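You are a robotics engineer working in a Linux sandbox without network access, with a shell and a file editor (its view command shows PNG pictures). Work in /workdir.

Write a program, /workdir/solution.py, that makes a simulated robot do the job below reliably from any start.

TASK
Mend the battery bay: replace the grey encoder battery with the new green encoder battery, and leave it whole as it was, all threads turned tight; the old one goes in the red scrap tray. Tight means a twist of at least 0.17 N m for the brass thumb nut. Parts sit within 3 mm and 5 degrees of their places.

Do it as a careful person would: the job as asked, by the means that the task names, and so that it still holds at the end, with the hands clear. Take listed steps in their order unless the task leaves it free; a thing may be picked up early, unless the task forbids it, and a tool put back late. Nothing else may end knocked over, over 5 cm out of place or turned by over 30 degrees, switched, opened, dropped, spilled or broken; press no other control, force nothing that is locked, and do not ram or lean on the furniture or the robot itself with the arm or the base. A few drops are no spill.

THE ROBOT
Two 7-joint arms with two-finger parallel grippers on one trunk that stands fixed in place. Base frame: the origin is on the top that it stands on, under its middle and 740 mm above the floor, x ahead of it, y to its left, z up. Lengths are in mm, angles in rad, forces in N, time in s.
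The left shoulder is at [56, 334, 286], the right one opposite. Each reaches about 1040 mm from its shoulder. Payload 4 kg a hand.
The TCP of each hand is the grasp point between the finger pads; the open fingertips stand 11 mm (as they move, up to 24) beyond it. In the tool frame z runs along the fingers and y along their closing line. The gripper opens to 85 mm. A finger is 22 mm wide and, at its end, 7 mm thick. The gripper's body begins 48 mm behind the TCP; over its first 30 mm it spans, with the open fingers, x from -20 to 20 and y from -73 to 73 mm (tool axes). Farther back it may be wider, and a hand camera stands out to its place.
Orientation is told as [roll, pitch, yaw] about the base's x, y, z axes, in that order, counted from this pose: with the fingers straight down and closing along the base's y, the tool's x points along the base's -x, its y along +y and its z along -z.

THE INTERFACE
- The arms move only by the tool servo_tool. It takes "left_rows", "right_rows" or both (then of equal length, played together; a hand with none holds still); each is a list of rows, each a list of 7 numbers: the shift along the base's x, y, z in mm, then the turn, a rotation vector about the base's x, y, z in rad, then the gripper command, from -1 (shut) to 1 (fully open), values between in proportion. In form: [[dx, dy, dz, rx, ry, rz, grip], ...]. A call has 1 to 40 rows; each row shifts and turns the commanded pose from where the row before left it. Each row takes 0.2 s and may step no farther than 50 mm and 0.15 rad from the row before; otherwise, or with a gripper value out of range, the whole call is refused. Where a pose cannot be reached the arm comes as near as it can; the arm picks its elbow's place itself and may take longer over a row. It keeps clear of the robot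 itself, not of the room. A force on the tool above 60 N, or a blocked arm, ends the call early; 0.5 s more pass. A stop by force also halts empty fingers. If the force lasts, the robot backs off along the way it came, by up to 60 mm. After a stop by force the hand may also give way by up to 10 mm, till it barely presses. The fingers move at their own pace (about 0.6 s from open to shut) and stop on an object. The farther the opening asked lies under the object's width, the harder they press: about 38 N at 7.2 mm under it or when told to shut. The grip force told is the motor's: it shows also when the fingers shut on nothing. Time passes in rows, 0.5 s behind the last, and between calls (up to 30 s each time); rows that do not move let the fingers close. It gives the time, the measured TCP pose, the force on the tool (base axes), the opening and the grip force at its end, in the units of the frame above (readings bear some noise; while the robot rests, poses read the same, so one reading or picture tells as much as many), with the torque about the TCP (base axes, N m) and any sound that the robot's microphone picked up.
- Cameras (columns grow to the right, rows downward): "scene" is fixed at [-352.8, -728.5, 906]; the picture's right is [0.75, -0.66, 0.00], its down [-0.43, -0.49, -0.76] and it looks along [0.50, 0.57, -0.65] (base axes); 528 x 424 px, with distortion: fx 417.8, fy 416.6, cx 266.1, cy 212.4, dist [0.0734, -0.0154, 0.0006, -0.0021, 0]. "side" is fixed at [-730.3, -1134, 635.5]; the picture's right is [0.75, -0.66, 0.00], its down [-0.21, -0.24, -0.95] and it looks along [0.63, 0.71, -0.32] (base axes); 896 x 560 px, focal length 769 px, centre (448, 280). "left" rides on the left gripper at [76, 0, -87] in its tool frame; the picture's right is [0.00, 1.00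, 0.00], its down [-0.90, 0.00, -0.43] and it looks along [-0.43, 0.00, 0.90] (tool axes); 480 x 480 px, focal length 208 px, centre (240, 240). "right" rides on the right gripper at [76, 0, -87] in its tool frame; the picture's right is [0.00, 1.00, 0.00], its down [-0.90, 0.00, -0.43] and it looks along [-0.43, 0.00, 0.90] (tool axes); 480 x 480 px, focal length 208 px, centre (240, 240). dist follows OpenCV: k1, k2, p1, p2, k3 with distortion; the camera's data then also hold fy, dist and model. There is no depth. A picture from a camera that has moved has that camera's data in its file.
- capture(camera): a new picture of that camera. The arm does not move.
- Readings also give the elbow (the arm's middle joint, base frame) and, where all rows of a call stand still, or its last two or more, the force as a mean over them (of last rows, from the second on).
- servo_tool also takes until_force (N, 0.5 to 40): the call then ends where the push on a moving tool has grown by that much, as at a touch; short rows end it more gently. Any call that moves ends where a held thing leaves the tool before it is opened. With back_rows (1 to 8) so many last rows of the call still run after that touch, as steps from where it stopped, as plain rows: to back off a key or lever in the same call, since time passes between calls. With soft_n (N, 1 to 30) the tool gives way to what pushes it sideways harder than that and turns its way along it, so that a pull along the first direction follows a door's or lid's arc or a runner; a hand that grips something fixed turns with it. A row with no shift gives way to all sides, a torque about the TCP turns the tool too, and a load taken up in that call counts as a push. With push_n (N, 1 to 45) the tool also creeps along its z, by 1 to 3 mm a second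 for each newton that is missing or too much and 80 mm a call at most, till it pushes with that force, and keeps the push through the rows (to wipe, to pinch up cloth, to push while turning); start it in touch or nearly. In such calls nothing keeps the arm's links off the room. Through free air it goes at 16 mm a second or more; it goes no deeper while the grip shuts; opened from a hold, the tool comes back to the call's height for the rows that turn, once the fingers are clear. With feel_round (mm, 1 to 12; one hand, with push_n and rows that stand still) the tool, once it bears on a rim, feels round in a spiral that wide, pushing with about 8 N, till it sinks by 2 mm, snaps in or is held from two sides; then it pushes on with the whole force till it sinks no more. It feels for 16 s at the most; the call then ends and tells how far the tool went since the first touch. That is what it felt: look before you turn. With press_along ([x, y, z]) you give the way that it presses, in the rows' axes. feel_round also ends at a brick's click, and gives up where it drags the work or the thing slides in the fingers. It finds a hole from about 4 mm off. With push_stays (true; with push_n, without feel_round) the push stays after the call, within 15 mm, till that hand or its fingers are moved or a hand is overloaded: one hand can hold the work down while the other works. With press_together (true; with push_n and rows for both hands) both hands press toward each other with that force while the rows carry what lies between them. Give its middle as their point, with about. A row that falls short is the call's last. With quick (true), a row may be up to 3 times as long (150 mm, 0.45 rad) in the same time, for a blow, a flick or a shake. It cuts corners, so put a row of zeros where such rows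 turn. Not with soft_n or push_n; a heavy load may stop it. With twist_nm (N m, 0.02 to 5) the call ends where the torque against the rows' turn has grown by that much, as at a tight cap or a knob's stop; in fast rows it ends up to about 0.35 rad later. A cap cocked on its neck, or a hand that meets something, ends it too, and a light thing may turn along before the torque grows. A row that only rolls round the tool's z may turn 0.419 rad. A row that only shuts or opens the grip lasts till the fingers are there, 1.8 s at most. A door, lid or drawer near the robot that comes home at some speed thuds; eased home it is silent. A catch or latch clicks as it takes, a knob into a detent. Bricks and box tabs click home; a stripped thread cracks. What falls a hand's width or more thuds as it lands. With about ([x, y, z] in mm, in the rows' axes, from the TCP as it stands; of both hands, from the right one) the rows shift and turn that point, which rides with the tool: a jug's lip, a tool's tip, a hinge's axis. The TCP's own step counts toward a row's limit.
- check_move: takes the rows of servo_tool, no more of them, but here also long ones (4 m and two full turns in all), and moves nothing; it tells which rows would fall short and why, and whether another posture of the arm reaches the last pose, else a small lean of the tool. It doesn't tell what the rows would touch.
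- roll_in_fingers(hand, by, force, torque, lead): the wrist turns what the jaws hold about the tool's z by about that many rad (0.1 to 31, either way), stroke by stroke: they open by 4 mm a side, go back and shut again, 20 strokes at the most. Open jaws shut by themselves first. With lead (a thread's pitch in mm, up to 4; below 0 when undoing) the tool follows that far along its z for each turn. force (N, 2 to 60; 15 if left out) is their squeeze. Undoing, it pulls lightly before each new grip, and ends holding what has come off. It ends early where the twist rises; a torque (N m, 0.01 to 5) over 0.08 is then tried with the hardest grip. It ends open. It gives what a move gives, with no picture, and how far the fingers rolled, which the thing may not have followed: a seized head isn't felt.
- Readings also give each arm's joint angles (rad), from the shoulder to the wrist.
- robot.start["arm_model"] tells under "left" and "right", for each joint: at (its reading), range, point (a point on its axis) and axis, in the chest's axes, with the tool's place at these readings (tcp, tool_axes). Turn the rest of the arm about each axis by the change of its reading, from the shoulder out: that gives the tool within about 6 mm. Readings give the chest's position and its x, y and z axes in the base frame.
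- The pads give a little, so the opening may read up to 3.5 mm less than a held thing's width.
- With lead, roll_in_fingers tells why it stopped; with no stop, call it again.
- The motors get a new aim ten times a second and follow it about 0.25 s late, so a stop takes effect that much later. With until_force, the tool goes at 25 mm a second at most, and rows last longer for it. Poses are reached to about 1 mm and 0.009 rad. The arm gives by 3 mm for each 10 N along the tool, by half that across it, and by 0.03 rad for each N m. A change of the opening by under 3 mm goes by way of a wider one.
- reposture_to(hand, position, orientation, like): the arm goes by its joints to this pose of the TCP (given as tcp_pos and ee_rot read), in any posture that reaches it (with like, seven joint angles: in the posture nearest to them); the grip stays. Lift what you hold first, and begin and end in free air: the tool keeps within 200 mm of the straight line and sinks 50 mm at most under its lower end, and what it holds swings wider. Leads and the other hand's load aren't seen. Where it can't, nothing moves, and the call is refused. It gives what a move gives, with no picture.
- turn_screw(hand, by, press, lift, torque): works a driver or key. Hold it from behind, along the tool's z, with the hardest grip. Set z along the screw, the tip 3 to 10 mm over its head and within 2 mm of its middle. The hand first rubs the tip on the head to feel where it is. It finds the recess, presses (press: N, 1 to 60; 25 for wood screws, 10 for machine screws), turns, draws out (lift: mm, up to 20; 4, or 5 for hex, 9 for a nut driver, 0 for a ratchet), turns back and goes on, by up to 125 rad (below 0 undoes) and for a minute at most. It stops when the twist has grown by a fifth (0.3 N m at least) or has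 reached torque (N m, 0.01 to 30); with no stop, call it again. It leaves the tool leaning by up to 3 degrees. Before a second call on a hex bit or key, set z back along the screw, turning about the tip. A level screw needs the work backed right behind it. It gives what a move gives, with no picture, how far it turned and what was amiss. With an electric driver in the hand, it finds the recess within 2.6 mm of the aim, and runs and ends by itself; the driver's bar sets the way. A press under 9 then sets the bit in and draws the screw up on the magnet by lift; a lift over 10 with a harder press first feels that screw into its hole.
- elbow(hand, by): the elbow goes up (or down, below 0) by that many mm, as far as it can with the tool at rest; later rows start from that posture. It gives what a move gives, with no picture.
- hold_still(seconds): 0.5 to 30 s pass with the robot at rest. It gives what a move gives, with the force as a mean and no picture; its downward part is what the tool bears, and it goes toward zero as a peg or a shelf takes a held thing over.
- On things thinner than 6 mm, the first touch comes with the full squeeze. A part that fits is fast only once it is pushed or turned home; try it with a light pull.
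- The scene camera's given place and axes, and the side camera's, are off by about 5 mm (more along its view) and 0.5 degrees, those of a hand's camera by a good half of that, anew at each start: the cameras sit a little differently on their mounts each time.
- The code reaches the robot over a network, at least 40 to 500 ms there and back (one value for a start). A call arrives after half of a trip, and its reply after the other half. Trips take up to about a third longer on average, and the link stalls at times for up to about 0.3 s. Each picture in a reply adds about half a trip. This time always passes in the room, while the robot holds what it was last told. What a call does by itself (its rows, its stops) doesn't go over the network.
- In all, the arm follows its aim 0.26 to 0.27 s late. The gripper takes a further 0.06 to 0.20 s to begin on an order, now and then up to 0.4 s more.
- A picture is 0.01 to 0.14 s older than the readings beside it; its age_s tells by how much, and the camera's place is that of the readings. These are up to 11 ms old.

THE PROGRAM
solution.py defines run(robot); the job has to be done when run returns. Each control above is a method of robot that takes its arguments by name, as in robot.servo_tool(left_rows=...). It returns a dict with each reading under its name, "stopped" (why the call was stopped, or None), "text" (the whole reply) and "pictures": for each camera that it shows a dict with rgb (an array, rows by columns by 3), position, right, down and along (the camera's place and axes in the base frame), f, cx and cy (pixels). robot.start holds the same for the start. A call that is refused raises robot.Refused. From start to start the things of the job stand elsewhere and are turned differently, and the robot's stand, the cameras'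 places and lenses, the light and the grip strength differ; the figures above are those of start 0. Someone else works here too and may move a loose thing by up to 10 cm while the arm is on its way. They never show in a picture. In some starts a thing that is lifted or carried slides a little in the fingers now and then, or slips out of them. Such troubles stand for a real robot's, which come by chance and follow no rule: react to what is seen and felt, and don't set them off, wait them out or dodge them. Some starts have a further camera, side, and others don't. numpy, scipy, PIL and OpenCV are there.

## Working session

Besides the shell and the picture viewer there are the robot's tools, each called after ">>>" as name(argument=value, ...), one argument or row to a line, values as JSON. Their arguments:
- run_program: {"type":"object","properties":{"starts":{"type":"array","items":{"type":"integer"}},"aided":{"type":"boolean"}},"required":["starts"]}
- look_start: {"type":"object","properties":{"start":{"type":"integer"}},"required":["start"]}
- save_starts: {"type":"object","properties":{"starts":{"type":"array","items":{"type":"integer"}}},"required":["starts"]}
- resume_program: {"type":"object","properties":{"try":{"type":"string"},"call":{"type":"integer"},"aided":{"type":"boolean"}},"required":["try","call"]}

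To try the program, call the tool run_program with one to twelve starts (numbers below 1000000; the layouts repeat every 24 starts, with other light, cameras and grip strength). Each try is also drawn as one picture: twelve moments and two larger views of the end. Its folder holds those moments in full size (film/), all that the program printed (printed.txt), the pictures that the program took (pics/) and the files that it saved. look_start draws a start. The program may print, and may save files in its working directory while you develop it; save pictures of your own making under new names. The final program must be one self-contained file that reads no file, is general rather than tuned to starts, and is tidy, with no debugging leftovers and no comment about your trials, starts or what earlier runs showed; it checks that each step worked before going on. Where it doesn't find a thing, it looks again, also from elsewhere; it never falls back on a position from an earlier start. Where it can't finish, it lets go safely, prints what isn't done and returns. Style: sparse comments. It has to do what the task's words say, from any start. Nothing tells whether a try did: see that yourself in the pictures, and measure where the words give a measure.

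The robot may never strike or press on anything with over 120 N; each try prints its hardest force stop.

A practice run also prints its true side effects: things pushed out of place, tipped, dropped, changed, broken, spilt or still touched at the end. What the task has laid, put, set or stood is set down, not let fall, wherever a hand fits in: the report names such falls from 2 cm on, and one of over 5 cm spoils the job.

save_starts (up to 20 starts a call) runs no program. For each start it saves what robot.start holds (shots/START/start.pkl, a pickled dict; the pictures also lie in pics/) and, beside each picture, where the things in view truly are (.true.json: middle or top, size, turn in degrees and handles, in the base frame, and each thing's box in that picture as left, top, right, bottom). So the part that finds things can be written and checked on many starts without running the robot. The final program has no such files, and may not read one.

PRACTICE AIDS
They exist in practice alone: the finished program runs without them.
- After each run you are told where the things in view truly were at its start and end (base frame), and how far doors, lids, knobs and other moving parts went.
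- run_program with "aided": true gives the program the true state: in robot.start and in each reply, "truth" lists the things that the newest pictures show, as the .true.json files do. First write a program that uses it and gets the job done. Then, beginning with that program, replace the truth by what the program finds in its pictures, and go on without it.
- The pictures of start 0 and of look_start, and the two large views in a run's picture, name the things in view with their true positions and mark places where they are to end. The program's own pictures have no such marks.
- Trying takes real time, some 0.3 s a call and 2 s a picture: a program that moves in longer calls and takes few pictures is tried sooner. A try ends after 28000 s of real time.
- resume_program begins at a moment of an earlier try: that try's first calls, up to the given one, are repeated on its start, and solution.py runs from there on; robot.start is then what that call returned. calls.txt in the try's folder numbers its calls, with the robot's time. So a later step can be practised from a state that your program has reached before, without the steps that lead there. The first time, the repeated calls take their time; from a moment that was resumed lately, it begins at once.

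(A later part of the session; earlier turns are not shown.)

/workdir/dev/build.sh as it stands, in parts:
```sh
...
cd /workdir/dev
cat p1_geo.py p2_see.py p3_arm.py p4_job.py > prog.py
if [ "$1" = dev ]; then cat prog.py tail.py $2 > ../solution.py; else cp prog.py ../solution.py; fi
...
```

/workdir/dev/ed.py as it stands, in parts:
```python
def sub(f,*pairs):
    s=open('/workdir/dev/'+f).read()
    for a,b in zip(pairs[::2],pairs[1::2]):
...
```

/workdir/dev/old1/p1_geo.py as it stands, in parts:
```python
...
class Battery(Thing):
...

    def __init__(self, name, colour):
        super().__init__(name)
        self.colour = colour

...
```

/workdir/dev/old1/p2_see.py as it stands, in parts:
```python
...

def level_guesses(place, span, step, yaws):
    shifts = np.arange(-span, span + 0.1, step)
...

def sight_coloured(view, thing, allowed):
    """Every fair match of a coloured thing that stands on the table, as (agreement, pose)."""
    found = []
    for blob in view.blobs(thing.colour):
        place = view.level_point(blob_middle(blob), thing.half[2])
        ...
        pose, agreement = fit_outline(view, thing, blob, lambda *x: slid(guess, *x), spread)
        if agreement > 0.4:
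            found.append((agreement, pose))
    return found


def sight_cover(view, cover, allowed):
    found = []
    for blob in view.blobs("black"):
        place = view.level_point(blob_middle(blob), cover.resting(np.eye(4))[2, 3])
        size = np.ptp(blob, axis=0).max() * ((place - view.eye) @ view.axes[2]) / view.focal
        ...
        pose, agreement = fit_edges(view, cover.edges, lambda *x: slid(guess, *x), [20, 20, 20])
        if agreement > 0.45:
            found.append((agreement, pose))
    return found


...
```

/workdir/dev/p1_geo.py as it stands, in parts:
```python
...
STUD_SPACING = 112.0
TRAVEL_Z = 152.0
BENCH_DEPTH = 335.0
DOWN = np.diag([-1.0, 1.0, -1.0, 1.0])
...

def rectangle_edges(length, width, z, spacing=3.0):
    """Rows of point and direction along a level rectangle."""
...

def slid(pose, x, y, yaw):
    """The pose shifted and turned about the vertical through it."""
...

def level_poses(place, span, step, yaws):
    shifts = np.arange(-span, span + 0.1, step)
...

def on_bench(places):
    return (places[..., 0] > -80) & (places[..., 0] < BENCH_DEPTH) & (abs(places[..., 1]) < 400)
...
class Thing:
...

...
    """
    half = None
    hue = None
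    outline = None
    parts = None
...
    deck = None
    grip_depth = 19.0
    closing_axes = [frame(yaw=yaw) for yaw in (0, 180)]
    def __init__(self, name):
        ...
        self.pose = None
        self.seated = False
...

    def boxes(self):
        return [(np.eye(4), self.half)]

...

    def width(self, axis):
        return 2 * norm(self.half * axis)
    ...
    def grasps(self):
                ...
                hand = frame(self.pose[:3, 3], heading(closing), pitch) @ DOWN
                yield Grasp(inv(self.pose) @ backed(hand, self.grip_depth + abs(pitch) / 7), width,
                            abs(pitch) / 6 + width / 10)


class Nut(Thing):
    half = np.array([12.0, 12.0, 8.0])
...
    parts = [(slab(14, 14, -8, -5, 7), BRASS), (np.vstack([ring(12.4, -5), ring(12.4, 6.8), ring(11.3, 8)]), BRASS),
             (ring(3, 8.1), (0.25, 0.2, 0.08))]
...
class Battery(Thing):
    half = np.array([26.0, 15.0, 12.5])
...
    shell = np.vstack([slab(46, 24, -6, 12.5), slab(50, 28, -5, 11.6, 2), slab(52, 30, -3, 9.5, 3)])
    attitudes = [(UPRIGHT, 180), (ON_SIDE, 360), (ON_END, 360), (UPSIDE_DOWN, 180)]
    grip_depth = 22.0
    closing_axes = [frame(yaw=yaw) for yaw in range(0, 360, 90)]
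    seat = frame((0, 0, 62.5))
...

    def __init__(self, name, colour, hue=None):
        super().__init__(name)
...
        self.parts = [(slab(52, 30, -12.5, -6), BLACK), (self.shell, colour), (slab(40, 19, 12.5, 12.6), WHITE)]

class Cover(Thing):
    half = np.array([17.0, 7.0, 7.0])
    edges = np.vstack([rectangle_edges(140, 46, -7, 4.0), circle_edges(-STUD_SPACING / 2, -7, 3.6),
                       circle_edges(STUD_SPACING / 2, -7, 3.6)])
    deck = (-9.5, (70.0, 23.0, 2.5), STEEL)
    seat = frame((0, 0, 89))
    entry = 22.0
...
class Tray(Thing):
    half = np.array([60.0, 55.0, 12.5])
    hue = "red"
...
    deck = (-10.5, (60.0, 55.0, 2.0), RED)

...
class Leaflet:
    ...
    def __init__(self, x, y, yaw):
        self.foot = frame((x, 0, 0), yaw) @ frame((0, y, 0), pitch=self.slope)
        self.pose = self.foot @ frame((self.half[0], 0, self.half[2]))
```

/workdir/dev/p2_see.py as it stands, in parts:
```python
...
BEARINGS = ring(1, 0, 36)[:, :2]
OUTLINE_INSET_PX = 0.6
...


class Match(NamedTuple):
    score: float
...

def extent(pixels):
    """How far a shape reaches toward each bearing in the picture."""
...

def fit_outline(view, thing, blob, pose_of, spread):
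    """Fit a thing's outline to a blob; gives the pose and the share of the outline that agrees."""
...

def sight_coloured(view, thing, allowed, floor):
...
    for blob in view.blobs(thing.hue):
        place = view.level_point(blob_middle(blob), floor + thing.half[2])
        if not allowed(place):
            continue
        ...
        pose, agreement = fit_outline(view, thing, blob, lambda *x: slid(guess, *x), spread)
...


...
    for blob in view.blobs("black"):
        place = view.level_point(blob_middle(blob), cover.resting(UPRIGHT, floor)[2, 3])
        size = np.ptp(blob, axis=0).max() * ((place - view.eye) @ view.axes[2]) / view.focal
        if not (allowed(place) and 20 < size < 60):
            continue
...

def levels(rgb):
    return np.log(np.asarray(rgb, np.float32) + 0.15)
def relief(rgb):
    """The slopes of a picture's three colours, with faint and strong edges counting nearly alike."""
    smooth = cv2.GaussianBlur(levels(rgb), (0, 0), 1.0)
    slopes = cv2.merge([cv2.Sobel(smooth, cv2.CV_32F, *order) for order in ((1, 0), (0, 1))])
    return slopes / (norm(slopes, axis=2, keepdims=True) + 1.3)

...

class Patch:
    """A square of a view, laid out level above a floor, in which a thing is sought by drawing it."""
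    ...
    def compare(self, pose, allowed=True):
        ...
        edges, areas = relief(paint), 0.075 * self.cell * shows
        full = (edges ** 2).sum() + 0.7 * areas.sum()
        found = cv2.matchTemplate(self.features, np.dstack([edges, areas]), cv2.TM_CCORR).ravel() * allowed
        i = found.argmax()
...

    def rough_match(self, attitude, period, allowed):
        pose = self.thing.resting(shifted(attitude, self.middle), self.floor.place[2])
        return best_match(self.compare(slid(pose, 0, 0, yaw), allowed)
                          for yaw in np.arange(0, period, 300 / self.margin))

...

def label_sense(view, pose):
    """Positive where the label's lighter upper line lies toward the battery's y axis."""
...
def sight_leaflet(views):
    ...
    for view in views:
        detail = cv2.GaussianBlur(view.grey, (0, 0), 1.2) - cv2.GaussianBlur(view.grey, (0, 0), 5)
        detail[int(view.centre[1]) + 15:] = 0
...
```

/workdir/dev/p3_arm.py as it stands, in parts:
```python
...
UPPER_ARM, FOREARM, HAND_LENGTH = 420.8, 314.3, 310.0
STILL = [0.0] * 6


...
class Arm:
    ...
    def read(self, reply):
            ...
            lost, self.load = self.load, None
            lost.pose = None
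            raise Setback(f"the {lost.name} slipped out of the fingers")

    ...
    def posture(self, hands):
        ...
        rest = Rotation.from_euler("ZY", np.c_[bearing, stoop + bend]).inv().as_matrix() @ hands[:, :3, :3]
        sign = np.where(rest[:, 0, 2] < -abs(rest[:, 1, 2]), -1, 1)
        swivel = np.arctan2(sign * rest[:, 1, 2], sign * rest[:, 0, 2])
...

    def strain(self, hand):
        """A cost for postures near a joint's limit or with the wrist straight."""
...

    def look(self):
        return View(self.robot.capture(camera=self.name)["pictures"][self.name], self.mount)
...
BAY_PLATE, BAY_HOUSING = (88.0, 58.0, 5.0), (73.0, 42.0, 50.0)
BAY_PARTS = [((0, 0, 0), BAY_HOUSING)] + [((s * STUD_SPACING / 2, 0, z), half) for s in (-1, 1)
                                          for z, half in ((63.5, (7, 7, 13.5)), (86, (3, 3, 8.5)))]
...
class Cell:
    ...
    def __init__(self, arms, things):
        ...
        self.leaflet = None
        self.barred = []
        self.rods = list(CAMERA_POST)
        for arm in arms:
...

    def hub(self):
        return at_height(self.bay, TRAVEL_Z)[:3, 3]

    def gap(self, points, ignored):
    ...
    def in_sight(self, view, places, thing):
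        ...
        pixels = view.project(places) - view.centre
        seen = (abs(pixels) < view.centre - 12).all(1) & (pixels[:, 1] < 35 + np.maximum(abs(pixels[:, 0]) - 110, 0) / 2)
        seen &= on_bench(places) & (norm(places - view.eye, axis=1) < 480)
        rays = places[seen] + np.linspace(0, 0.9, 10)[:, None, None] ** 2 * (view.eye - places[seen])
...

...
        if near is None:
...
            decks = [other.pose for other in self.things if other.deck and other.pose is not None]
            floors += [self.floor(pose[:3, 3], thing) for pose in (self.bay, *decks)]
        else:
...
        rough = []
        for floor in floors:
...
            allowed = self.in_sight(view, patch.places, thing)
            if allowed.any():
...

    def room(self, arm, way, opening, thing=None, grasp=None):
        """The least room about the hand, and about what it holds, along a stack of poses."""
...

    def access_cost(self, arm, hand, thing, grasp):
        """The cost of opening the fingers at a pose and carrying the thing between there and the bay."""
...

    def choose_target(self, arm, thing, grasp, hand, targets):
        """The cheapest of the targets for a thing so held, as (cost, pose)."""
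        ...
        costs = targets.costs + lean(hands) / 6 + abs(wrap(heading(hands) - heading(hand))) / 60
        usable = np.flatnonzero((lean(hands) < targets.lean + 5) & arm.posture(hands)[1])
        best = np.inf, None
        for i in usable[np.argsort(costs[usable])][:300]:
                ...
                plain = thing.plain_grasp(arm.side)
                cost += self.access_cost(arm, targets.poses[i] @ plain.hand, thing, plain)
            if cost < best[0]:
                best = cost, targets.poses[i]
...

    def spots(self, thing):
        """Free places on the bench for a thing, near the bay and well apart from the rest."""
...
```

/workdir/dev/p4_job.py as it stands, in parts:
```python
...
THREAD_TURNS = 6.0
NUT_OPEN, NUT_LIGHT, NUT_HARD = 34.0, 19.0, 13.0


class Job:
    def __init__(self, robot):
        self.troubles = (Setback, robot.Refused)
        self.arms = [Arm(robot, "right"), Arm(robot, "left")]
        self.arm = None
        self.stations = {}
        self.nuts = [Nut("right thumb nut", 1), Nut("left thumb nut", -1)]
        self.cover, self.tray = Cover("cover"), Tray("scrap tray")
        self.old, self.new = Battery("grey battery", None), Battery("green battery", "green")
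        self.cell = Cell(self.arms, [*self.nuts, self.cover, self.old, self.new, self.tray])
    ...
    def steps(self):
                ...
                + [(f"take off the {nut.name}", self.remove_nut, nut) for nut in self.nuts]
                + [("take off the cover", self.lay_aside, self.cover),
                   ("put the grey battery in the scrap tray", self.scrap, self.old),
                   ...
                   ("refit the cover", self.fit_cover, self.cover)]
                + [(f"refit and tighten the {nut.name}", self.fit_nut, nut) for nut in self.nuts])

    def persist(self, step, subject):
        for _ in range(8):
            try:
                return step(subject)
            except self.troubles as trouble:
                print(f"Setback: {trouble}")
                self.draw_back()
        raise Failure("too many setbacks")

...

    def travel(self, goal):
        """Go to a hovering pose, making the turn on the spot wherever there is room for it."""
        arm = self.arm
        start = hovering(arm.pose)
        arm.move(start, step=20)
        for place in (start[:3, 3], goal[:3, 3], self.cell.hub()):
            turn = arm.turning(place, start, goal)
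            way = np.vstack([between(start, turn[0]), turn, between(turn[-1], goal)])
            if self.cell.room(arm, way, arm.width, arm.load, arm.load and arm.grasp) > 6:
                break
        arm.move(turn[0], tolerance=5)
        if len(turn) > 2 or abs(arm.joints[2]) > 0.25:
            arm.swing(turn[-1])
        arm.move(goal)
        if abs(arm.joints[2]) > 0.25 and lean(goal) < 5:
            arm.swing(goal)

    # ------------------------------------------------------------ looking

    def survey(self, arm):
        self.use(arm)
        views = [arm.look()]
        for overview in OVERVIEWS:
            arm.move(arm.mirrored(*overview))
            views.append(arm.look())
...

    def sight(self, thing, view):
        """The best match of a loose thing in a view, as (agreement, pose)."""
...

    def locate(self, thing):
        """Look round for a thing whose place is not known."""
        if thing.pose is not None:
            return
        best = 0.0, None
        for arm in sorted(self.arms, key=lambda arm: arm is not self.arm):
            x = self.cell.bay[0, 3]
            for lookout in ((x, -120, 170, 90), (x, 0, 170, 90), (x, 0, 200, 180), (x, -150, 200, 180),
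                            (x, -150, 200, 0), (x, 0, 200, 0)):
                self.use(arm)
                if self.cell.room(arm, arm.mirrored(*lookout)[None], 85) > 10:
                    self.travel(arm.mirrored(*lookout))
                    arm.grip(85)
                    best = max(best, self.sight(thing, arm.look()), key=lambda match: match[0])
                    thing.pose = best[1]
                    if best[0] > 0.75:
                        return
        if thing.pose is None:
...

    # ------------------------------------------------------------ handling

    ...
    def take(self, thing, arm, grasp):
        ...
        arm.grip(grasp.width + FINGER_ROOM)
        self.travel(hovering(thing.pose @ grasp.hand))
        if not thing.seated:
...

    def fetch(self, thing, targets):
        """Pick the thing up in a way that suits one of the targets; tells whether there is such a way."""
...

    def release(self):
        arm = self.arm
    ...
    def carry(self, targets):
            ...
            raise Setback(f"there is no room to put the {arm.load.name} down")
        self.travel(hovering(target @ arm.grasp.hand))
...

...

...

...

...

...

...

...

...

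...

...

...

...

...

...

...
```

```bash
cd /workdir/dev; cat > /tmp/e.py <<'E'
import sys; sys.path.insert(0,'/workdir/dev')
from ed import *
def grab(f,a,b):
    s=open('/workdir/dev/'+f).read(); i=s.index(a); return s[i:s.index(b,i+1)]
o1,o2='old1/p1_geo.py','old1/p2_see.py'
sub('p1_geo.py','def slid(',grab(o1,'def rectangle_edges','def on_bench')+'def slid(',
'''    half = None
    parts = None
    attitudes = [(UPRIGHT, 180)]
    deck = None
''','''    half = None
    hue = None
    outline = None
    parts = None
    attitudes = None
    deck = None
''',
'''    Its parts are convex, of one colour each, and stacked along its z. Each of its attitudes
    comes with the turn about the vertical after which it looks the same again.
''','''    The outline is that of its part with the given hue. Its parts are convex and stacked along its z.
    Each attitude comes with the turn after which it looks the same again. Others can lie on its deck.
''',
'''        self.seated = False

    def boxes''','''        self.seated = False
        self.fallen = False

    def boxes''',
'''    parts = [(slab(14, 14''','''    hue = "brass"
    parts = [(slab(14, 14''',
'''    shell = np.vstack(''','''    outline = np.vstack([slab(52.4, 30.4, -3.3, 8.3, 4.5), slab(49.8, 27.8, 8.3, 11.3, 3.2), slab(43.8, 21.8, 11.3, 12.7)])
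    shell = np.vstack(''',
'''name, colour):
        super().__init__(name)
''','''name, colour, hue=None):
        super().__init__(name)
        self.hue = hue
''',
'''    parts = [(slab(120, 110, -11, 11.5, 9), RED)]
''','''    hue = "red"
    outline = slab(121, 111, -10.5, 11, 10)
''')
cut('p1_geo.py','    parts = [(slab(140, 46','    deck = (-9.5',grab(o1,'    edges = np.vstack','    seat = frame((0, 0, 89'))
new=grab('p2_see.py','def levels(','def label_sense')
mt=new[new.index('class Match'):new.index('class Patch')]; new=new.replace(mt,'').replace('(0, 0), 1.2)','(0, 0), 1.0)').replace('keepdims=True) + 0.5','keepdims=True) + 1.3').replace('found[i] / full,','found[i] / full / 0.75,')
s=open('/workdir/dev/'+o2).read(); open('/workdir/dev/p2_see.py','w').write(s)
cut('p2_see.py','def slid(','def fit_outline','')
cut('p2_see.py','def level_guesses(','def sight_coloured','')
sub('p2_see.py','def label_sense',new+'def label_sense','def extent(',mt+'def extent(','level_guesses','level_poses','view.blobs(thing.colour)','view.blobs(thing.hue)',
'''    """Every fair match of a coloured thing that stands on the table, as (agreement, pose)."""
    found = []
''','''    """Every fair match of a coloured thing that stands upright on a floor."""
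''','def sight_coloured(view, thing, allowed)','def sight_coloured(view, thing, allowed, floor)','thing.half[2])\n        if not allowed','floor + thing.half[2])\n        if not allowed',
'''        if agreement > 0.4:
            found.append((agreement, pose))
    return found
''','''        if agreement > FAIR:
            yield Match(agreement, agreement, pose)
''','''def sight_cover(view, cover, allowed):
    found = []
''','''def sight_cover(view, cover, allowed, floor):
''','cover.resting(np.eye(4))','cover.resting(UPRIGHT, floor)','''        if agreement > 0.45:
            found.append((agreement, pose))
    return found
''','''        if agreement > FAIR:
            yield Match(agreement, agreement, pose)


def sight_upright(view, thing, allowed, floor=0.0):
    if isinstance(thing, Cover):
        return best_match(sight_cover(view, thing, allowed, floor))
    return best_match(sight_coloured(view, thing, allowed, floor) if thing.hue else [])
''','OUTLINE_INSET_PX = 0.6\n','OUTLINE_INSET_PX = 0.6\nFAIR, GOOD = 0.42, 0.75\n')
cut('p3_arm.py','    def search(','    def room(','''    def search(self, view, thing, near=None):
        """The best match of a thing that may lie any way up, near a pose or anywhere."""
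        if near is None:
            floors = [Floor(np.array([x, y, 0.0]), BENCH) for x in range(-10, 360, 120) for y in range(-360, 361, 120)]
            decks = [other.pose for other in self.things if other.deck and other.pose is not None]
            floors += [self.floor(pose[:3, 3], thing) for pose in (self.bay, *decks)]
        else:
            floors = [self.floor(near[:3, 3], thing)]
        rough = []
        for floor in floors:
            patch = Patch(view, thing, floor, 64 if near is None else 24, 2.0)
            allowed = self.in_sight(view, patch.places, thing)
            if allowed.any():
                rough += [patch.rough_match(*attitude, allowed) for attitude in thing.attitudes]
        rough = sorted((match for match in rough if match.agreement > FAIR), key=lambda match: -match.score)
        return best_match(refined(view, thing, match.pose, self.floor(match.pose[:3, 3], thing)) for match in rough[:8])

''')
E
python3 /tmp/e.py; ./build.sh dev; cat > g5.py <<'E'
from g1 import *
name=[n for n in NM if sys.argv[1] in n][0]; ims=[]; pos=[]; neg=[]; ts=[]
for run in sys.argv[2:]:
    P=[p for p in pics(run) if p['bay'] is not None and p['leaflet'] is not None and not p['load']]
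    P=[p for p in P if p['n']>215 or run.startswith('013')]
    for p in P[::max(1,len(P)//7)]:
        cell,T=mkcell(p); th=T[name]; v=view(p); t=true(p,NM[name]); c=tpose(name,t[0]) if t else np.array([0,0,-500.])
        vis=cell.in_sight(v,c[None],th)[0]
        t0=time.time(); m=cell.search(v,th); ts.append(time.time()-t0)
        if m.pose is not None and norm(m.pose[:3,3]-c)<15: pos.append(m.agreement); 
        elif m.pose is not None and (m.agreement>.55 or vis):
            neg.append(m.agreement); im=crop(p,m.pose[:3,3],60,1.5,apply(m.pose,th.corners())); cv2.putText(im,f"{run[9:]}:{p['n']} {m.agreement:.2f} {m.score:.0f} {'V' if vis else ''}",(2,12),0,.45,(255,0,0)); ims.append(im)
print(name,'pos',np.sort(pos).round(2),'\nneg',np.sort(neg).round(2),'time',np.mean(ts).round(1)); pickle.dump(ims,open(f'/tmp/i_{sys.argv[2]}.pkl','wb'))
E
export OMP_NUM_THREADS=1; rm -f /tmp/i_*.pkl; (timeout 560 python3 g5.py grey 014_start3 014_start13 012_start4 & timeout 560 python3 g5.py grey 014_start9 014_start14 012_start7; wait); python3 -c "
from pk import *
grid(sum([pickle.load(open(f,'rb')) for f in glob.glob('/tmp/i_*.pkl')],[])[:32],8)"
```

```text
1280 prog.py
grey battery pos [0.72 0.79 0.91 0.92 0.98 0.99 0.99 1.   1.02 1.02 1.05 1.16] 
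neg [0.7  0.74 0.75 0.76 0.79] time 13.4
grey battery pos [0.5  0.72 0.77 0.78 0.78 0.81 0.81 0.89 0.9  0.9  0.9  0.92 0.98 1.01
 1.02 1.02 1.03 1.06 1.16] 
neg [0.64 0.66 0.67 0.68 0.73 0.75] time 14.1/workdir/dev/prog.py:546: RuntimeWarning: invalid value encountered in scalar divide
  return Match(found[i] / np.sqrt(full), found[i] / full / 0.75, shifted(pose, self.places[i] - self.middle))
```

View /tmp/m.png

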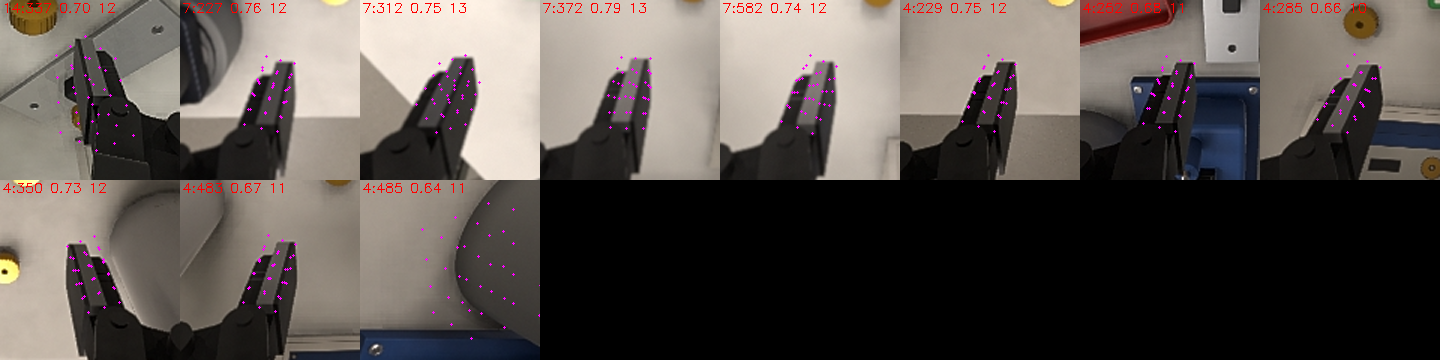

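```bash
cd /workdir; ls runs/014_start9; ls runs/014_start9/*.txt | xargs wc -l; grep -il 'tipped\|side effect' runs/014_*/* 2>/dev/null; tail -3 runs/014_start9/printed.txt; cat dev/t6.py; cat dev/t7.py; python3 -c "
import pickle,glob;s=pickle.load(open(glob.glob('shots/*/start.pkl')[0],'rb'));print(list(s))"
```

```text
calls.txt
film
film.png
log.txt
pics
pics.pkl
printed.txt
solution.py
  389 runs/014_start9/calls.txt
  411 runs/014_start9/log.txt
    9 runs/014_start9/printed.txt
  809 total
Setback: the fingers did not get the grey battery
Setback: the fingers did not get the grey battery
The battery bay is mended.
# offline planner test
import pickle,types,time,json,glob,sys
from prog import *
from dat import S,load
st=pickle.load(open('/workdir/shots/0/start.pkl','rb')); rb=types.SimpleNamespace(start=st,Refused=KeyError)
def d(P): return f"({P[0,3]:.0f},{P[1,3]:.0f} h{heading(P):.0f} l{lean(P):.0f})"
def sim(bx,g,gy,tr,ty,lf):
    J=Job(rb); C=J.cell; C.bay=frame((bx,0,0),-90); C.leaflet=Leaflet(*lf)
    for t in C.things:
        if t.seated: t.pose=C.bay@t.seat
    J.new.pose=frame((*g,12.5),gy); J.tray.pose=frame((*tr,12.5),ty); arm=J.arms[1]; out=[]; t0=time.time()
    def tf(t,T,seat=False):
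        nonlocal arm
        p=C.choose_grasp(t,T,arm)
        if not p: out.append(t.name[:5]+':NONE'); return False
        arm,gr=p; c,P=C.choose_target(arm,t,gr,t.pose@gr.hand,T)
        out.append(f"{t.name[:5]}:{arm.name[0]}"+('' if t.seated or (seat and t is not J.new) else d(t.pose@gr.hand))+'>'+(f'h{heading(P@gr.hand):.0f}' if seat else d(P@gr.hand))); t.pose=P; t.seated=seat; return True
    for t in J.nuts:
        gr=t.plain_grasp(arm.side); c,P=C.choose_target(arm,t,gr,upright((0,0,0),180),C.spots(t)); t.pose=P; t.seated=False; out.append('N'+d(P@gr.hand))
    tf(J.cover,C.spots(J.cover))
    tf(J.old,J.in_tray(J.old))
    for t,y in ((J.new,[0]),(J.cover,[0,180]),(J.nuts[0],range(0,360,30)),(J.nuts[1],range(0,360,30))):
        for k in range(3):
            if tf(t,J.seats(t,y),True) or not tf(t,C.spots(t)): break
    print(bx,g,gy,*out,f'{time.time()-t0:.0f}s')
if __name__=='__main__':
  for s in S:
    D=load(s); T={t['name']:t for x in D.values() for t in x['truth']}; L=T['battery leaflet']; g=T['green encoder battery']; t=T['red scrap tray']
    print(s,end=' '); sim(T['battery cover']['centre'][0],g['centre'][:2],g['yaw'],t['top'][:2],t['yaw'],(L['centre'][0]-60+L['centre'][1]*np.tan(np.radians(L['yaw']+90)),L['centre'][1],L['yaw']+90))
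# grasp coverage map
from t6 import *
rng=np.random.default_rng(int(sys.argv[1])); bx=int(sys.argv[2]); lf=(bx+int(sys.argv[3]),int(sys.argv[4]),0)
J=Job(rb); C=J.cell; C.bay=frame((bx,0,0),-90); C.leaflet=Leaflet(*lf); J.tray.pose=frame((60,190,12.5),-80)
t=J.new if sys.argv[5]=='b' else J.nuts[0]
for x in range(280,-61,-20):
    row=''
    for y in range(40,-381,-20):
        n=k=0
        for yaw in np.arange(4)*45+rng.uniform(0,45):
            t.pose=frame((x,y,t.half[2]),yaw); P=apply(t.pose,t.corners())
            if min(C.gap(P,t).min()+3,box_gap(P,C.bay,BAY_PLATE).min())<0: continue
            n+=1; k+=not any(C.access_cost(a,t.pose@g.hand,t,g)<np.inf for g in t.grasps() for a in J.arms[::-1])
            if t is not J.new: break
        row+=' #' if n==0 else ' .' if k==0 else f' {k}'
    print(f'{x:4d}',row)
['stopped', 'text', 'time', 'left_tcp_pos', 'left_ee_rot', 'left_ft_force', 'left_torque', 'left_grip_width', 'left_gripper_force', 'left_joint angles', 'left_elbow', 'right_tcp_pos', 'right_ee_rot', 'right_ft_force', 'right_torque', 'right_grip_width', 'right_gripper_force', 'right_joint angles', 'right_elbow', 'chest position', 'chest axes', 'pictures', 'arm_model']
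```

```bash
cd /workdir/dev; cat > /tmp/e.py <<'E'
import sys; sys.path.insert(0,'/workdir/dev')
from ed import *
sub('p2_see.py','0.7 * areas.sum()\n','0.7 * areas.sum() + 1\n','np.arange(0, period, 300 / self.margin))','range(0, period, 12))','''self.compare(slid(pose, 0, 0, yaw), allowed)
                          for''','self.compare(slid(pose, 0, 0, yaw), allowed) for')
sub('p1_geo.py','''                yield Grasp(inv(self.pose) @ backed(hand, self.grip_depth + abs(pitch) / 7), width,
                            abs(pitch) / 6 + width / 10)
''','''                slope = np.radians(abs(pitch))
                above_floor = fingertip(width) + (2 + FINGER_WIDTH / 2 * np.sin(slope) - self.half[2]) / np.cos(slope)
                yield Grasp(inv(self.pose) @ backed(hand, max(self.grip_depth, above_floor)), width,
                            abs(pitch) / 6 + width / 10)
''','TRAVEL_Z = 152.0\n','FINGER_WIDTH = 22.0\nTRAVEL_Z = 152.0\n',
'[frame(yaw=yaw) for yaw in range(0, 360, 90)]','[frame(yaw=yaw) for yaw in range(0, 360, 90)] + [frame(roll=90), frame(roll=-90)]',
'    deck = None\n','    deck = None\n    symmetry = 180\n','    hue = "brass"\n','    hue = "brass"\n    symmetry = 2\n',
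'''        self.pose = self.foot @ frame((self.half[0], 0, self.half[2]))
''','''        self.pose = self.foot @ frame((self.half[0], 0, self.half[2]))

    def hides(self, eye, point):
        a, b = apply(inv(self.foot), [eye, point])
        if a[0] * b[0] >= 0:
            return False
        hit = a + (b - a) * a[0] / (a[0] - b[0])
        return abs(hit[1]) < self.half[1] - 15 and hit[2] < 2 * self.half[2]
''',
'''    def width(self, axis):''','''    def like(self, pose, other):
        """Of the poses in which the thing looks the same, the one nearest to another."""
        return min((pose @ frame(yaw=yaw) for yaw in range(0, 360, self.symmetry)), key=lambda same: angle(same, other))

    def width(self, axis):''')
cut('p3_arm.py','        sign = np.where(','    def strain','''        swivel = np.arctan2(rest[:, 1, 2], rest[:, 0, 2])
        flex = np.arccos(np.clip(rest[:, 2, 2], -1, 1))
        roll = np.arctan2(-rest[:, 2, 1], rest[:, 2, 0])
        joints = np.c_[-self.side * bearing, stoop, 0 * bend, bend, self.side * swivel, flex, self.side * roll]
        elbow_x = self.shoulder[0] + UPPER_ARM * np.sin(stoop) * np.cos(bearing)
        return joints, ((abs(bend - 1.4) < 1.05) & (abs(flex - 1.1) < 0.85) & (abs(swivel) < 1.8) & (abs(roll) < 2.92)
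                        & (elbow_x < ELBOW_LIMIT_X))

''')
sub('p3_arm.py','STILL = [0.0] * 6\n','ELBOW_LIMIT_X = 180.0\nSTILL = [0.0] * 6\n',
'''            lost.pose = None
''','''            lost.lose()
''',
'''    def look(self):''','''    def glide(self, goal, tolerance=3.0):
        """Go straight to a pose, leaning in stages so that the elbow cannot stray far."""
        way = between(self.pose, goal)
        for stage in np.array_split(way, 1 + int(abs(lean(goal) - lean(self.pose)) / 10)):
            self.move(stage[-1], tolerance)
            if abs(self.joints[2]) > 0.25:
                self.swing(stage[-1])

    def look(self):''',
'        self.barred = []\n','        self.tried = []\n',
'''    def hub(self):
        return at_height(self.bay, TRAVEL_Z)[:3, 3]
''','''    def hubs(self):
        """Places above the bench with room for the hand to turn."""
        return [np.array([x, y, TRAVEL_Z]) for x, y in (self.bay[:2, 3], (105, -140), (105, 140))]
''',
'''(pixels[:, 1] < 35 + np.maximum(abs(pixels[:, 0]) - 110, 0) / 2)''','''(pixels[:, 1] < 12 + np.maximum(abs(pixels[:, 0]) - 130, 0) / 2)''','axis=1) < 480)','axis=1) < 420)',
'''        usable = np.flatnonzero((lean(hands) < targets.lean + 5) & arm.posture(hands)[1])
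''','''        usable = np.flatnonzero((lean(hands) < targets.lean + 5) & (abs(hands[:, 2, 1]) < 0.2) & arm.posture(hands)[1])
''','''                cost += self.access_cost(arm, targets.poses[i] @ plain.hand, thing, plain)
''','''                settled = frame(targets.poses[i, :3, 3], heading(targets.poses[i]))
                cost += self.access_cost(arm, settled @ plain.hand, thing, plain)
''')
sub('p1_geo.py','''    def boxes(self):
        return [(np.eye(4), self.half)]''','''    def lose(self):
        self.pose, self.seated, self.fallen = None, False, True

    def boxes(self):
        return [(np.eye(4), self.half)]''')
cut('p3_arm.py','    def access_cost','    def choose_target','''    def route(self, arm, start, goal):
        """A way between two hovering poses: a turn on the spot and the stops that follow it."""
        hubs, routes = self.hubs(), []
        for first, *others in [*zip([start[:3, 3], goal[:3, 3], *hubs]), *itertools.permutations(hubs, 2)]:
            turn = arm.turning(first, start, goal)
            stops = [arm.turning(place, goal, goal)[0] for place in others] + [goal]
            way = np.vstack([between(start, turn[0]), turn, *map(between, [turn[-1], *stops], stops)])
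            room = self.room(arm, way, arm.width, arm.load, arm.load and arm.grasp)
            if room > 6:
                return turn, stops
            routes.append((room, turn, stops))
        return max(routes[2:], key=lambda route: route[0])[1:]

    def access_cost(self, arm, hand, thing, grasp):
        """The cost of opening the fingers at a pose and carrying the thing between there and a hub."""
        hover, least = hovering(hand), np.inf
        for way, opening, held in ((hand[None], grasp.width + FINGER_ROOM, None),
                                   (between(hand, hover), grasp.width + FINGER_ROOM, None),
                                   (between(backed(hand, 35), hover), grasp.width, grasp)):
            least = min(least, self.room(arm, way, opening, thing, held))
            if least < 1:
                return np.inf
        failures = sum(distance(hand, other) < 12 and angle(hand, other) < 10 for other in self.tried)
        for hub in sorted(self.hubs(), key=lambda hub: norm(hub - hover[:3, 3])):
            room = self.room(arm, between(hover, arm.turning(hub, hover, hover)[0]), grasp.width, thing, grasp)
            if room > min(least, 7) - 1:
                return crowding(min(least, room), 18) + arm.strain(hand) + 6 * failures
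        return np.inf

''')
cut('p3_arm.py','    def spots(',None,'''    def spots(self, thing, attitudes):
        """Free places on the bench for a thing, near the bay and well apart from the rest."""
        poses = level_poses(thing.resting(self.bay)[:3, 3], 288, 16, heading(self.bay) + np.arange(0, 180, 30))
        poses = poses[abs(poses[:, 0, 3] - BENCH_DEPTH / 2) < BENCH_DEPTH / 2 - 20]
        points = apply(poses, thing.corners())
        gaps = np.minimum(self.gap(points, thing), box_gap(points, self.bay, BAY_PLATE) + 4).min(1)
        costs = crowding(gaps, 40) + norm(poses[:, :3, 3] - self.bay[:3, 3], axis=1) / 40
        poses, costs = poses[gaps > 12] @ inv(thing.resting(UPRIGHT)), costs[gaps > 12]
        ways = [(frame(yaw=yaw) @ thing.resting(attitude), cost) for attitude, cost in attitudes for yaw in (0, 180)]
        return Targets(np.vstack([poses @ way for way, _ in ways]), np.hstack([costs + cost for _, cost in ways]),
                       45, taken_again=True)
''')
# ---- job
sub('p4_job.py','NUT_OPEN, NUT_LIGHT, NUT_HARD = 34.0, 19.0, 13.0\n','''NUT_OPEN, NUT_LIGHT, NUT_HARD = 34.0, 19.0, 13.0

# Ways to lay a thing down, with their costs; from a tipped one it settles on its base.
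LAYINGS = [[(UPRIGHT, 0)],
           [(frame(roll=tip), 0) for tip in (-30, 30)] + [(frame(pitch=tip), 0) for tip in (-30, 30)],
           [(frame(roll=sense * roll), roll / 4) for sense in (-1, 1) for roll in (90, 105)],
           [(ON_END, 0), (inv(ON_END), 0)],
           [(UPSIDE_DOWN, 0)]]
''','Battery("grey battery", None), Battery("green battery", "green")','Battery("grey battery", GREY), Battery("green battery", GREEN, "green")',
'        self.stations = {}\n','        self.aim = None\n        self.stations = {}\n',
'''self.fit_nut, nut) for nut in self.nuts])''','''self.fit_nut, nut) for nut in self.nuts]
                + [("check the scrap tray", self.check_scrap, self.old)])''',
'''        for _ in range(8):
            try:
''','''        self.cell.tried.clear()
        for _ in range(10):
            self.aim = None
            try:
''','''                self.draw_back()
        raise Failure("too''','''                if self.aim is not None:
                    self.cell.tried.append(self.aim)
                self.draw_back()
        raise Failure("too''')
cut('p4_job.py','    def travel(','    # ------------------------------------------------------------ looking','''    def travel(self, goal):
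        """Go to a hovering pose, making the turn on the spot wherever there is room for it."""
        arm = self.arm
        start = hovering(arm.pose)
        arm.move(start, step=20)
        if distance(start, goal) < 12 and angle(start, goal) < 12 and abs(arm.joints[2]) < 0.25:
            return arm.move(goal)
        turn, stops = self.cell.route(arm, start, goal)
        arm.glide(turn[0], tolerance=5)
        if len(turn) > 2:
            arm.swing(turn[-1])
        for stop in stops:
            arm.glide(stop)

''')
cut('p4_job.py','    def sight(','    # ------------------------------------------------------------ handling','''    def sight(self, thing, view, any_way_up=True):
        """The best match of a thing in a view; one that has fallen may lie any way up, and on top of others."""
        twins = [other.pose for other in self.cell.things
                 if other is not thing and type(other) is type(thing) and other.pose is not None]

        def allowed(place):
            return (on_bench(place) and not self.cell.leaflet.hides(view.eye, place)
                    and all(norm(twin[:3, 3] - place) > 18 for twin in twins))

        floors = [thing.seat[2, 3] - thing.resting(UPRIGHT)[2, 3]] if thing.seated else [0.0]
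        if thing is self.cover and thing.fallen:
            floors = BAY_LEVELS
        match = best_match(sight_upright(view, thing, allowed, floor) for floor in floors)
        if any_way_up and thing.parts and not thing.seated and (thing.fallen or not thing.hue):
            drawn = self.cell.search(view, thing, thing.pose)
            if drawn.agreement > FAIR and (match.pose is None or drawn.pose[2, 2] < 0.9
                                           or distance(drawn.pose, match.pose) > 3.5):
                match = drawn
        pose = match.pose
        if pose is not None and thing.pose is not None:
            pose = thing.like(pose, thing.pose)
        if thing is self.new and match.agreement > GOOD and pose[2, 2] > 0.9 and label_sense(view, pose) < -0.06:
            pose = slid(pose, 0, 0, 180)
        return match._replace(pose=pose)

    def notice(self, view):
        """Keep track of the things that lie about; tells whether one of them has been moved."""
        moved = False
        for thing in (self.new, self.tray):
            if not thing.seated and not thing.fallen and thing is not self.arm.load:
                match = self.sight(thing, view)
                if match.agreement > GOOD:
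                    moved |= thing.pose is None or distance(match.pose, thing.pose) > 10
                    thing.pose = match.pose
        return moved

    def confirm(self, thing):
        """Look again at a loose thing that the hand is above."""
        before = thing.pose
        thing.pose = self.sight(thing, self.arm.look()).pose
        if thing.pose is None or distance(before, thing.pose) > 7 or angle(before, thing.pose) > 12:
            raise Setback(f"the {thing.name} is not where it was")

    def look_round(self):
        """Views of the bench, first from where the hand is."""
        x = self.cell.bay[0, 3]
        for arm in sorted(self.arms, key=lambda arm: arm is not self.arm):
            self.use(arm)
            yield arm.look()
            lookouts = [arm.mirrored(*lookout) for lookout in (
                (x, -120, 170, 90), (x, 0, 170, 90), (x, 0, 200, 180), (x, -150, 200, 180), (x, -150, 200, 0),
                (x, 0, 200, 0), (30, -160, 170, 90), (x + 60, -250, 200, 90))]
            while lookouts:
                lookouts.sort(key=lambda lookout: distance(arm.pose, lookout) + angle(arm.pose, lookout))
                lookout = lookouts.pop(0)
                if self.cell.room(arm, lookout[None], 85) > 10:
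                    self.travel(lookout)
                    yield arm.look()

    def locate(self, thing):
        """Look round for a thing whose place is not known."""
        best = NO_MATCH
        for view in self.look_round() if thing.pose is None else []:
            best = max(best, self.sight(thing, view), key=lambda match: match.agreement)
            if best.agreement > GOOD:
                break
        if thing.pose is None and best.pose is None:
            raise Failure(f"the {thing.name} is nowhere to be seen")

''')
cut('p4_job.py','    def locate(','    # ------------------------------------------------------------ handling','''    def locate(self, thing):
        """Look round for a thing whose place is not known."""
        if thing.pose is not None:
            return
        best = NO_MATCH
        for view in self.look_round():
            best = max(best, self.sight(thing, view), key=lambda match: match.agreement)
            if best.agreement > GOOD:
                break
        if best.agreement < GOOD and thing.parts and not thing.fallen:
            thing.lose()
            raise Setback(f"the {thing.name} was not seen standing on the bench")
        if best.pose is None:
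            raise Failure(f"the {thing.name} is nowhere to be seen")
        thing.pose = best.pose

''')
sub('p4_job.py','def sight(self, thing, view, any_way_up=True)','def sight(self, thing, view)','if any_way_up and thing.parts','if thing.parts',
'''        self.use(arm)
        arm.grip(grasp.width + FINGER_ROOM)
''','''        self.use(arm)
        self.aim = thing.pose @ grasp.hand
        arm.grip(grasp.width + FINGER_ROOM)
''','self.travel(hovering(thing.pose @ grasp.hand))','self.travel(hovering(self.aim))',
'        self.travel(hovering(target @ arm.grasp.hand))\n','        self.aim = target @ arm.grasp.hand\n        self.travel(hovering(self.aim))\n',
'self.fetch_upright(nut, range(0, 360, 30))','self.fetch(nut, self.seats(nut, range(0, 360, 30)))')
sub('p3_arm.py','BAY_PARTS = ','BAY_LEVELS = (0.0, 5.0, 50.0, 77.0, 94.0)\nBAY_PARTS = ')
cut('p4_job.py','    def fetch(','    def release','''    def pick(self, thing, targets):
        """Get hold of the thing in a way that suits one of the targets; tells whether there is such a way."""
        arm = self.arm
        if arm.load is thing:
            return self.cell.choose_target(arm, thing, arm.grasp, arm.pose, targets)[1] is not None
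        self.locate(thing)
        plan = self.cell.choose_grasp(thing, targets, arm)
        if plan:
            self.take(thing, *plan)
        return plan is not None

''')
cut('p4_job.py','        thing.pose = target\n','    # ------------------------------------------------------------ the thumb nuts','''        thing.pose = target
        arm.move(hovering(hand), step=20)
        thing.pose = self.sight(thing, arm.look()).pose

    def lay_aside(self, thing):
        """Put a thing on a free spot, as nearly upright as a grasp allows."""
        for attitudes in LAYINGS:
            spots = self.cell.spots(thing, attitudes)
            if self.pick(thing, spots):
                return self.set_down(spots)
            if not thing.fallen:
                break
        raise Failure(f"no hand fits round the {thing.name}")

    def fetch(self, thing, targets):
        """Pick a thing up for the targets, first laying it down in a better way if need be."""
        for _ in range(4):
            if self.pick(thing, targets):
                return
            self.lay_aside(thing)
        raise Setback(f"the {thing.name} still lies awkwardly")

    def seats(self, thing, yaws):
        return Targets(np.array([self.cell.bay @ thing.seat @ frame(yaw=yaw) for yaw in yaws]), np.zeros(len(yaws)), 0)

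    def insert(self, targets, short=0.0):
        """Lower the load into its seat, feeling for it where it catches, until it is that short of home."""
        arm, thing = self.arm, self.arm.load
        hand = self.carry(targets) @ arm.grasp.hand
        arm.move(raised(hand, thing.entry), tolerance=0.8, step=10)
        arm.touch(raised(hand, short - 4), force=4)
        for attempt in range(5):
            if attempt:
                arm.servo([STILL] * 3, push_n=8, feel_round=4)
            if arm.pose[2, 3] < hand[2, 3] + short + 2 or (thing is self.new and "heard: snap" in arm.text):
                return
        self.lay_aside(thing)
        raise Setback(f"the {thing.name} did not go in and needs a new grip")

''')
sub('p4_job.py','''            arm.grip(NUT_OPEN)
            raise Setback(f"the fingers did not get the {nut.name}")
''','''            if arm.width < squeeze + 1:
                nut.lose()
            arm.grip(NUT_OPEN)
            raise Setback(f"the fingers did not get the {nut.name}")
''','''        self.lay_aside(nut)

    def start_nut''','''        self.take_off(nut)

    def start_nut''','self.lay_aside, self.cover','self.take_off, self.cover',
'''    def fetch(self, thing, targets):''','''    def take_off(self, thing):
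        self.lay_aside(thing)
        self.locate(thing)

    def fetch(self, thing, targets):''',
'''                return self.draw_back()
        raise Setback(f"the {nut.name} did not get tight")
''','''                if self.standing_proud(nut) < 2.5:
                    return self.draw_back()
                break
        self.remove_nut(nut)
        raise Setback(f"the {nut.name} did not run down tight")

    def standing_proud(self, nut):
        """Feel how far a nut's top is above where it belongs."""
        arm = self.arm
        top = upright(nut.pose[:3, 3] + [0, 0, nut.half[2] + fingertip(8)], heading(arm.pose))
        arm.move(raised(top, 10), tolerance=2, step=10)
        arm.grip(8)
        arm.touch(raised(top, -3), force=3, step=1)
        proud = arm.pose[2, 3] - top[2, 3]
        arm.move(raised(top, 10), step=10)
        return proud
''')
cut('p4_job.py','    def in_tray','def run(','''    def in_tray(self, battery):
        self.locate(self.tray)
        middle = self.cell.floor(self.tray.pose[:3, 3], battery).place
        poses = frame(middle, heading(self.tray.pose)) @ level_poses((0, 0, 0), 12, 12, range(0, 360, 30))
        poses = np.vstack([poses @ battery.resting(attitude)
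                           for attitude in (UPRIGHT, ON_SIDE, inv(ON_SIDE), ON_END, inv(ON_END), UPSIDE_DOWN)])
        return Targets(poses, norm(poses[:, :3, 3] - middle, axis=1) / 2 - 5 * (poses[:, 2, 2] - 1), 45)

    def scrapped(self, battery):
        return battery.pose is not None and (abs(inv(self.tray.pose) @ battery.pose)[:3, 3] < [42, 37, 22]).all()

    def scrap(self, battery):
        self.fetch(battery, self.in_tray(battery))
        self.set_down(self.in_tray(battery))
        self.locate(battery)
        if not self.scrapped(battery):
            raise Setback(f"the {battery.name} is not in the scrap tray")

    def check_scrap(self, battery):
        for view in self.look_round() if self.scrapped(battery) else []:
            if self.cell.in_sight(view, battery.pose[None, :3, 3] + [0, 0, 12], battery)[0]:
                self.notice(view)
                battery.pose = self.sight(battery, view).pose
                self.locate(battery)
                break
        if not self.scrapped(battery):
            self.scrap(battery)

    def leave_seated(self, thing):
        self.release()
        seat = self.cell.bay @ thing.seat
        thing.seated, thing.pose = True, seat
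        self.arm.move(raised(hovering(self.arm.pose), 15), step=10)
        seen = self.sight(thing, self.arm.look()).pose
        if seen is None or distance(seen, seat) > 4 or angle(thing.like(seen, seat), seat) > 5:
            thing.lose()
            raise Setback(f"the {thing.name} is not in its place")

    def fit_battery(self, battery):
        self.fetch(battery, self.seats(battery, [0]))
        self.insert(self.seats(battery, [0]))
        self.arm.servo([STILL] * 6, push_n=18)
        self.leave_seated(battery)

    def fit_cover(self, cover):
        self.fetch(cover, self.seats(cover, [0, 180]))
        self.insert(self.seats(cover, [0, 180]))
        self.leave_seated(cover)

    def finish(self):
        """Put down whatever is still held and take the hands away."""
        arm = self.arm
        with suppress(Failure, *self.troubles):
            if arm.load:
                self.lay_aside(arm.load)
        with suppress(*self.troubles):
            if arm.load:
                arm.touch(at_height(arm.pose, 20), step=4)
                self.release()
            self.rest(arm)


''')
sub('tail.py',"round(r[0], 2), *(() if r[1] is None else (r[1][:3, 3].round(1), round(heading(r[1]), 1), 'up', r[1][2, :3].round(1)))","round(float(r[1]), 2), *(() if r[2] is None else (r[2][:3, 3].round(1), round(heading(r[2]), 1), 'up', r[2][2, :3].round(0) + 0))",
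"'F', f(t[h + '_ft_force'])","'e%.0f' % t[h + '_elbow'][0], 'F', f(t[h + '_ft_force'])",
"_cal = calibrate","""_sp = Job.standing_proud
def _p2(s, n):
    r = _sp(s, n); _log('     proud', round(r, 2)); return r
Job.standing_proud = _p2
_cal = calibrate""")
sub('t6.py','C.spots(t)); t.pose','C.spots(t,LAYINGS[0])); t.pose','C.spots(J.cover)','C.spots(J.cover,LAYINGS[0])','tf(t,C.spots(t))','tf(t,C.spots(t,LAYINGS[0]))')
E
python3 /tmp/e.py; ./build.sh dev; export OMP_NUM_THREADS=1; (python3 t6.py > /tmp/a.txt 2>&1 & timeout 500 python3 t7.py 0 115 75 -60 b > /tmp/b.txt 2>&1; wait); cat /tmp/a.txt /tmp/b.txt
```

```text
1408 prog.py
1 115.0 [7.0, -244.0] -95.0 N(115,-144 h-180 l0) N(51,-144 h-180 l0) cover:l>(195,-240 h90 l0) grey :r>(47,183 h-13 l0) green:NONE green:l(-8,-243 h-5 l45)>(246,-264 h-30 l45) green:l(259,-272 h-30 l0)>h-0 cover:l>h90 right:l>h-0 left :l>h-0 9s
2 115.0 [51.0, -114.0] 137.0 N(115,-160 h-180 l0) N(67,-192 h-150 l0) cover:r>(227,272 h-90 l0) grey :r>(102,207 h155 l0) green:l(51,-114 h47 l0)>h-180 cover:r>h-90 right:l>h-0 left :l>h-150 4s
4 115.0 [88.0, -133.0] 97.0 N(131,-208 h-180 l0) N(35,-160 h-180 l0) cover:r>(147,192 h-90 l0) grey :r>(37,196 h45 l0) green:l(88,-133 h-173 l0)>h-0 cover:r>h-90 right:l>h180 left :l>h-0 4s
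5 165.0 [52.0, -230.0] 96.0 N(165,-144 h-180 l0) N(101,-144 h-180 l0) cover:l>(21,-112 h30 l0) grey :r>(153,198 h-104 l0) green:NONE green:NONE cover:l>h90 right:l>h90 left :l>h90 4s
7 115.0 [43.0, -249.0] 6.0 N(99,-144 h-180 l0) N(35,-128 h-180 l0) cover:l>(195,-256 h90 l0) grey :r>(59,185 h-9 l0) green:NONE green:NONE cover:l>h90 right:l>h-0 left :l>h-0 4s
12 115.0 [168.0, -117.0] 9.0 N(83,-144 h-180 l0) N(147,-192 h-180 l0) cover:l>(35,-192 h-30 l0) grey :r>(84,177 h3 l0) green:l(168,-117 h99 l0)>h-0 cover:l>h90 right:l>h-0 left :l>h-0 4s
15 165.0 [80.0, -93.0] -160.0 N(133,-144 h-180 l0) N(69,-176 h-180 l0) cover:l>(181,-256 h150 l0) grey :r>(61,199 h42 l0) green:NONE green:l(75,-95 h20 l15)>(32,-115 h30 l15) green:l(37,-112 h30 l0)>h90 cover:l>h90 right:l>h90 left :l>h150 6s
17 115.0 [122.0, -191.0] -116.0 N(67,-144 h-180 l0) N(115,-112 h90 l0) cover:l>(35,-192 h-60 l0) grey :r>(28,183 h12 l0) green:l(122,-191 h-26 l0)>h0 cover:l>h90 right:l>h-0 left :l>h90 4s
18 165.0 [109.0, -195.0] 143.0 N(165,-144 h-180 l0) N(53,-128 h-180 l0) cover:l>(181,-240 h90 l0) grey :r>(113,171 h-101 l0) green:l(109,-195 h-37 l0)>h90 cover:l>h90 right:l>h90 left :l>h90 5s
21 115.0 [189.0, -48.0] -89.0 N(115,-144 h-180 l0) N(51,-144 h-180 l0) cover:l>(163,-176 h90 l0) grey :r>(60,178 h6 l0) green:r(189,-48 h1 l0)>h-0 cover:l>h90 right:l>h-0 left :l>h-0 4s
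 280  # # # # # # # # # # # # # # # # # # 3 4 4 4
 260  # # # # # # # # # # # # # # # # # # 2 4 4 4
 240  # # # # # # # # # # # # # # # # # # 1 4 4 4
 220  # # # # # # # # # # # # # # # # # # 2 4 4 4
 200  # # # # # # # # # # # # # # # # # # 2 4 4 4
 180  # # # # # # # # # # # # # # # # # # 3 4 3 4
 160  # # # # # # # # . . . . . . 2 1 2 3 4 4 4 4
 140  # # # # # # # # . . . . . . . . 2 4 4 4 4 4
 120  # # # # # # # # . . . . . . . 2 2 # # # 1 4
 100  # # # # # # # # . . . . . . 2 . . # # # # 1
  80  # # # # # # # # . . . . . . 2 . # # # # # #
  60  # # # # # # # # . . . . . . 2 1 # # # # # #
  40  # # # # # # # . . . . . . . 2 1 # # # # # #
  20  # # # # # # . . . . . . . . . . # # # # # #
   0  # # # # # # . . . . . . . . . . . # # # # 1
 -20  # # # # # # . . . . . . . . . . . # # # # 2
 -40  # # # # # 1 . . . . . . . . . . . . . 1 2 4
 -60  . # # # 1 2 . . . . . . . . . . . . . . . 1
```

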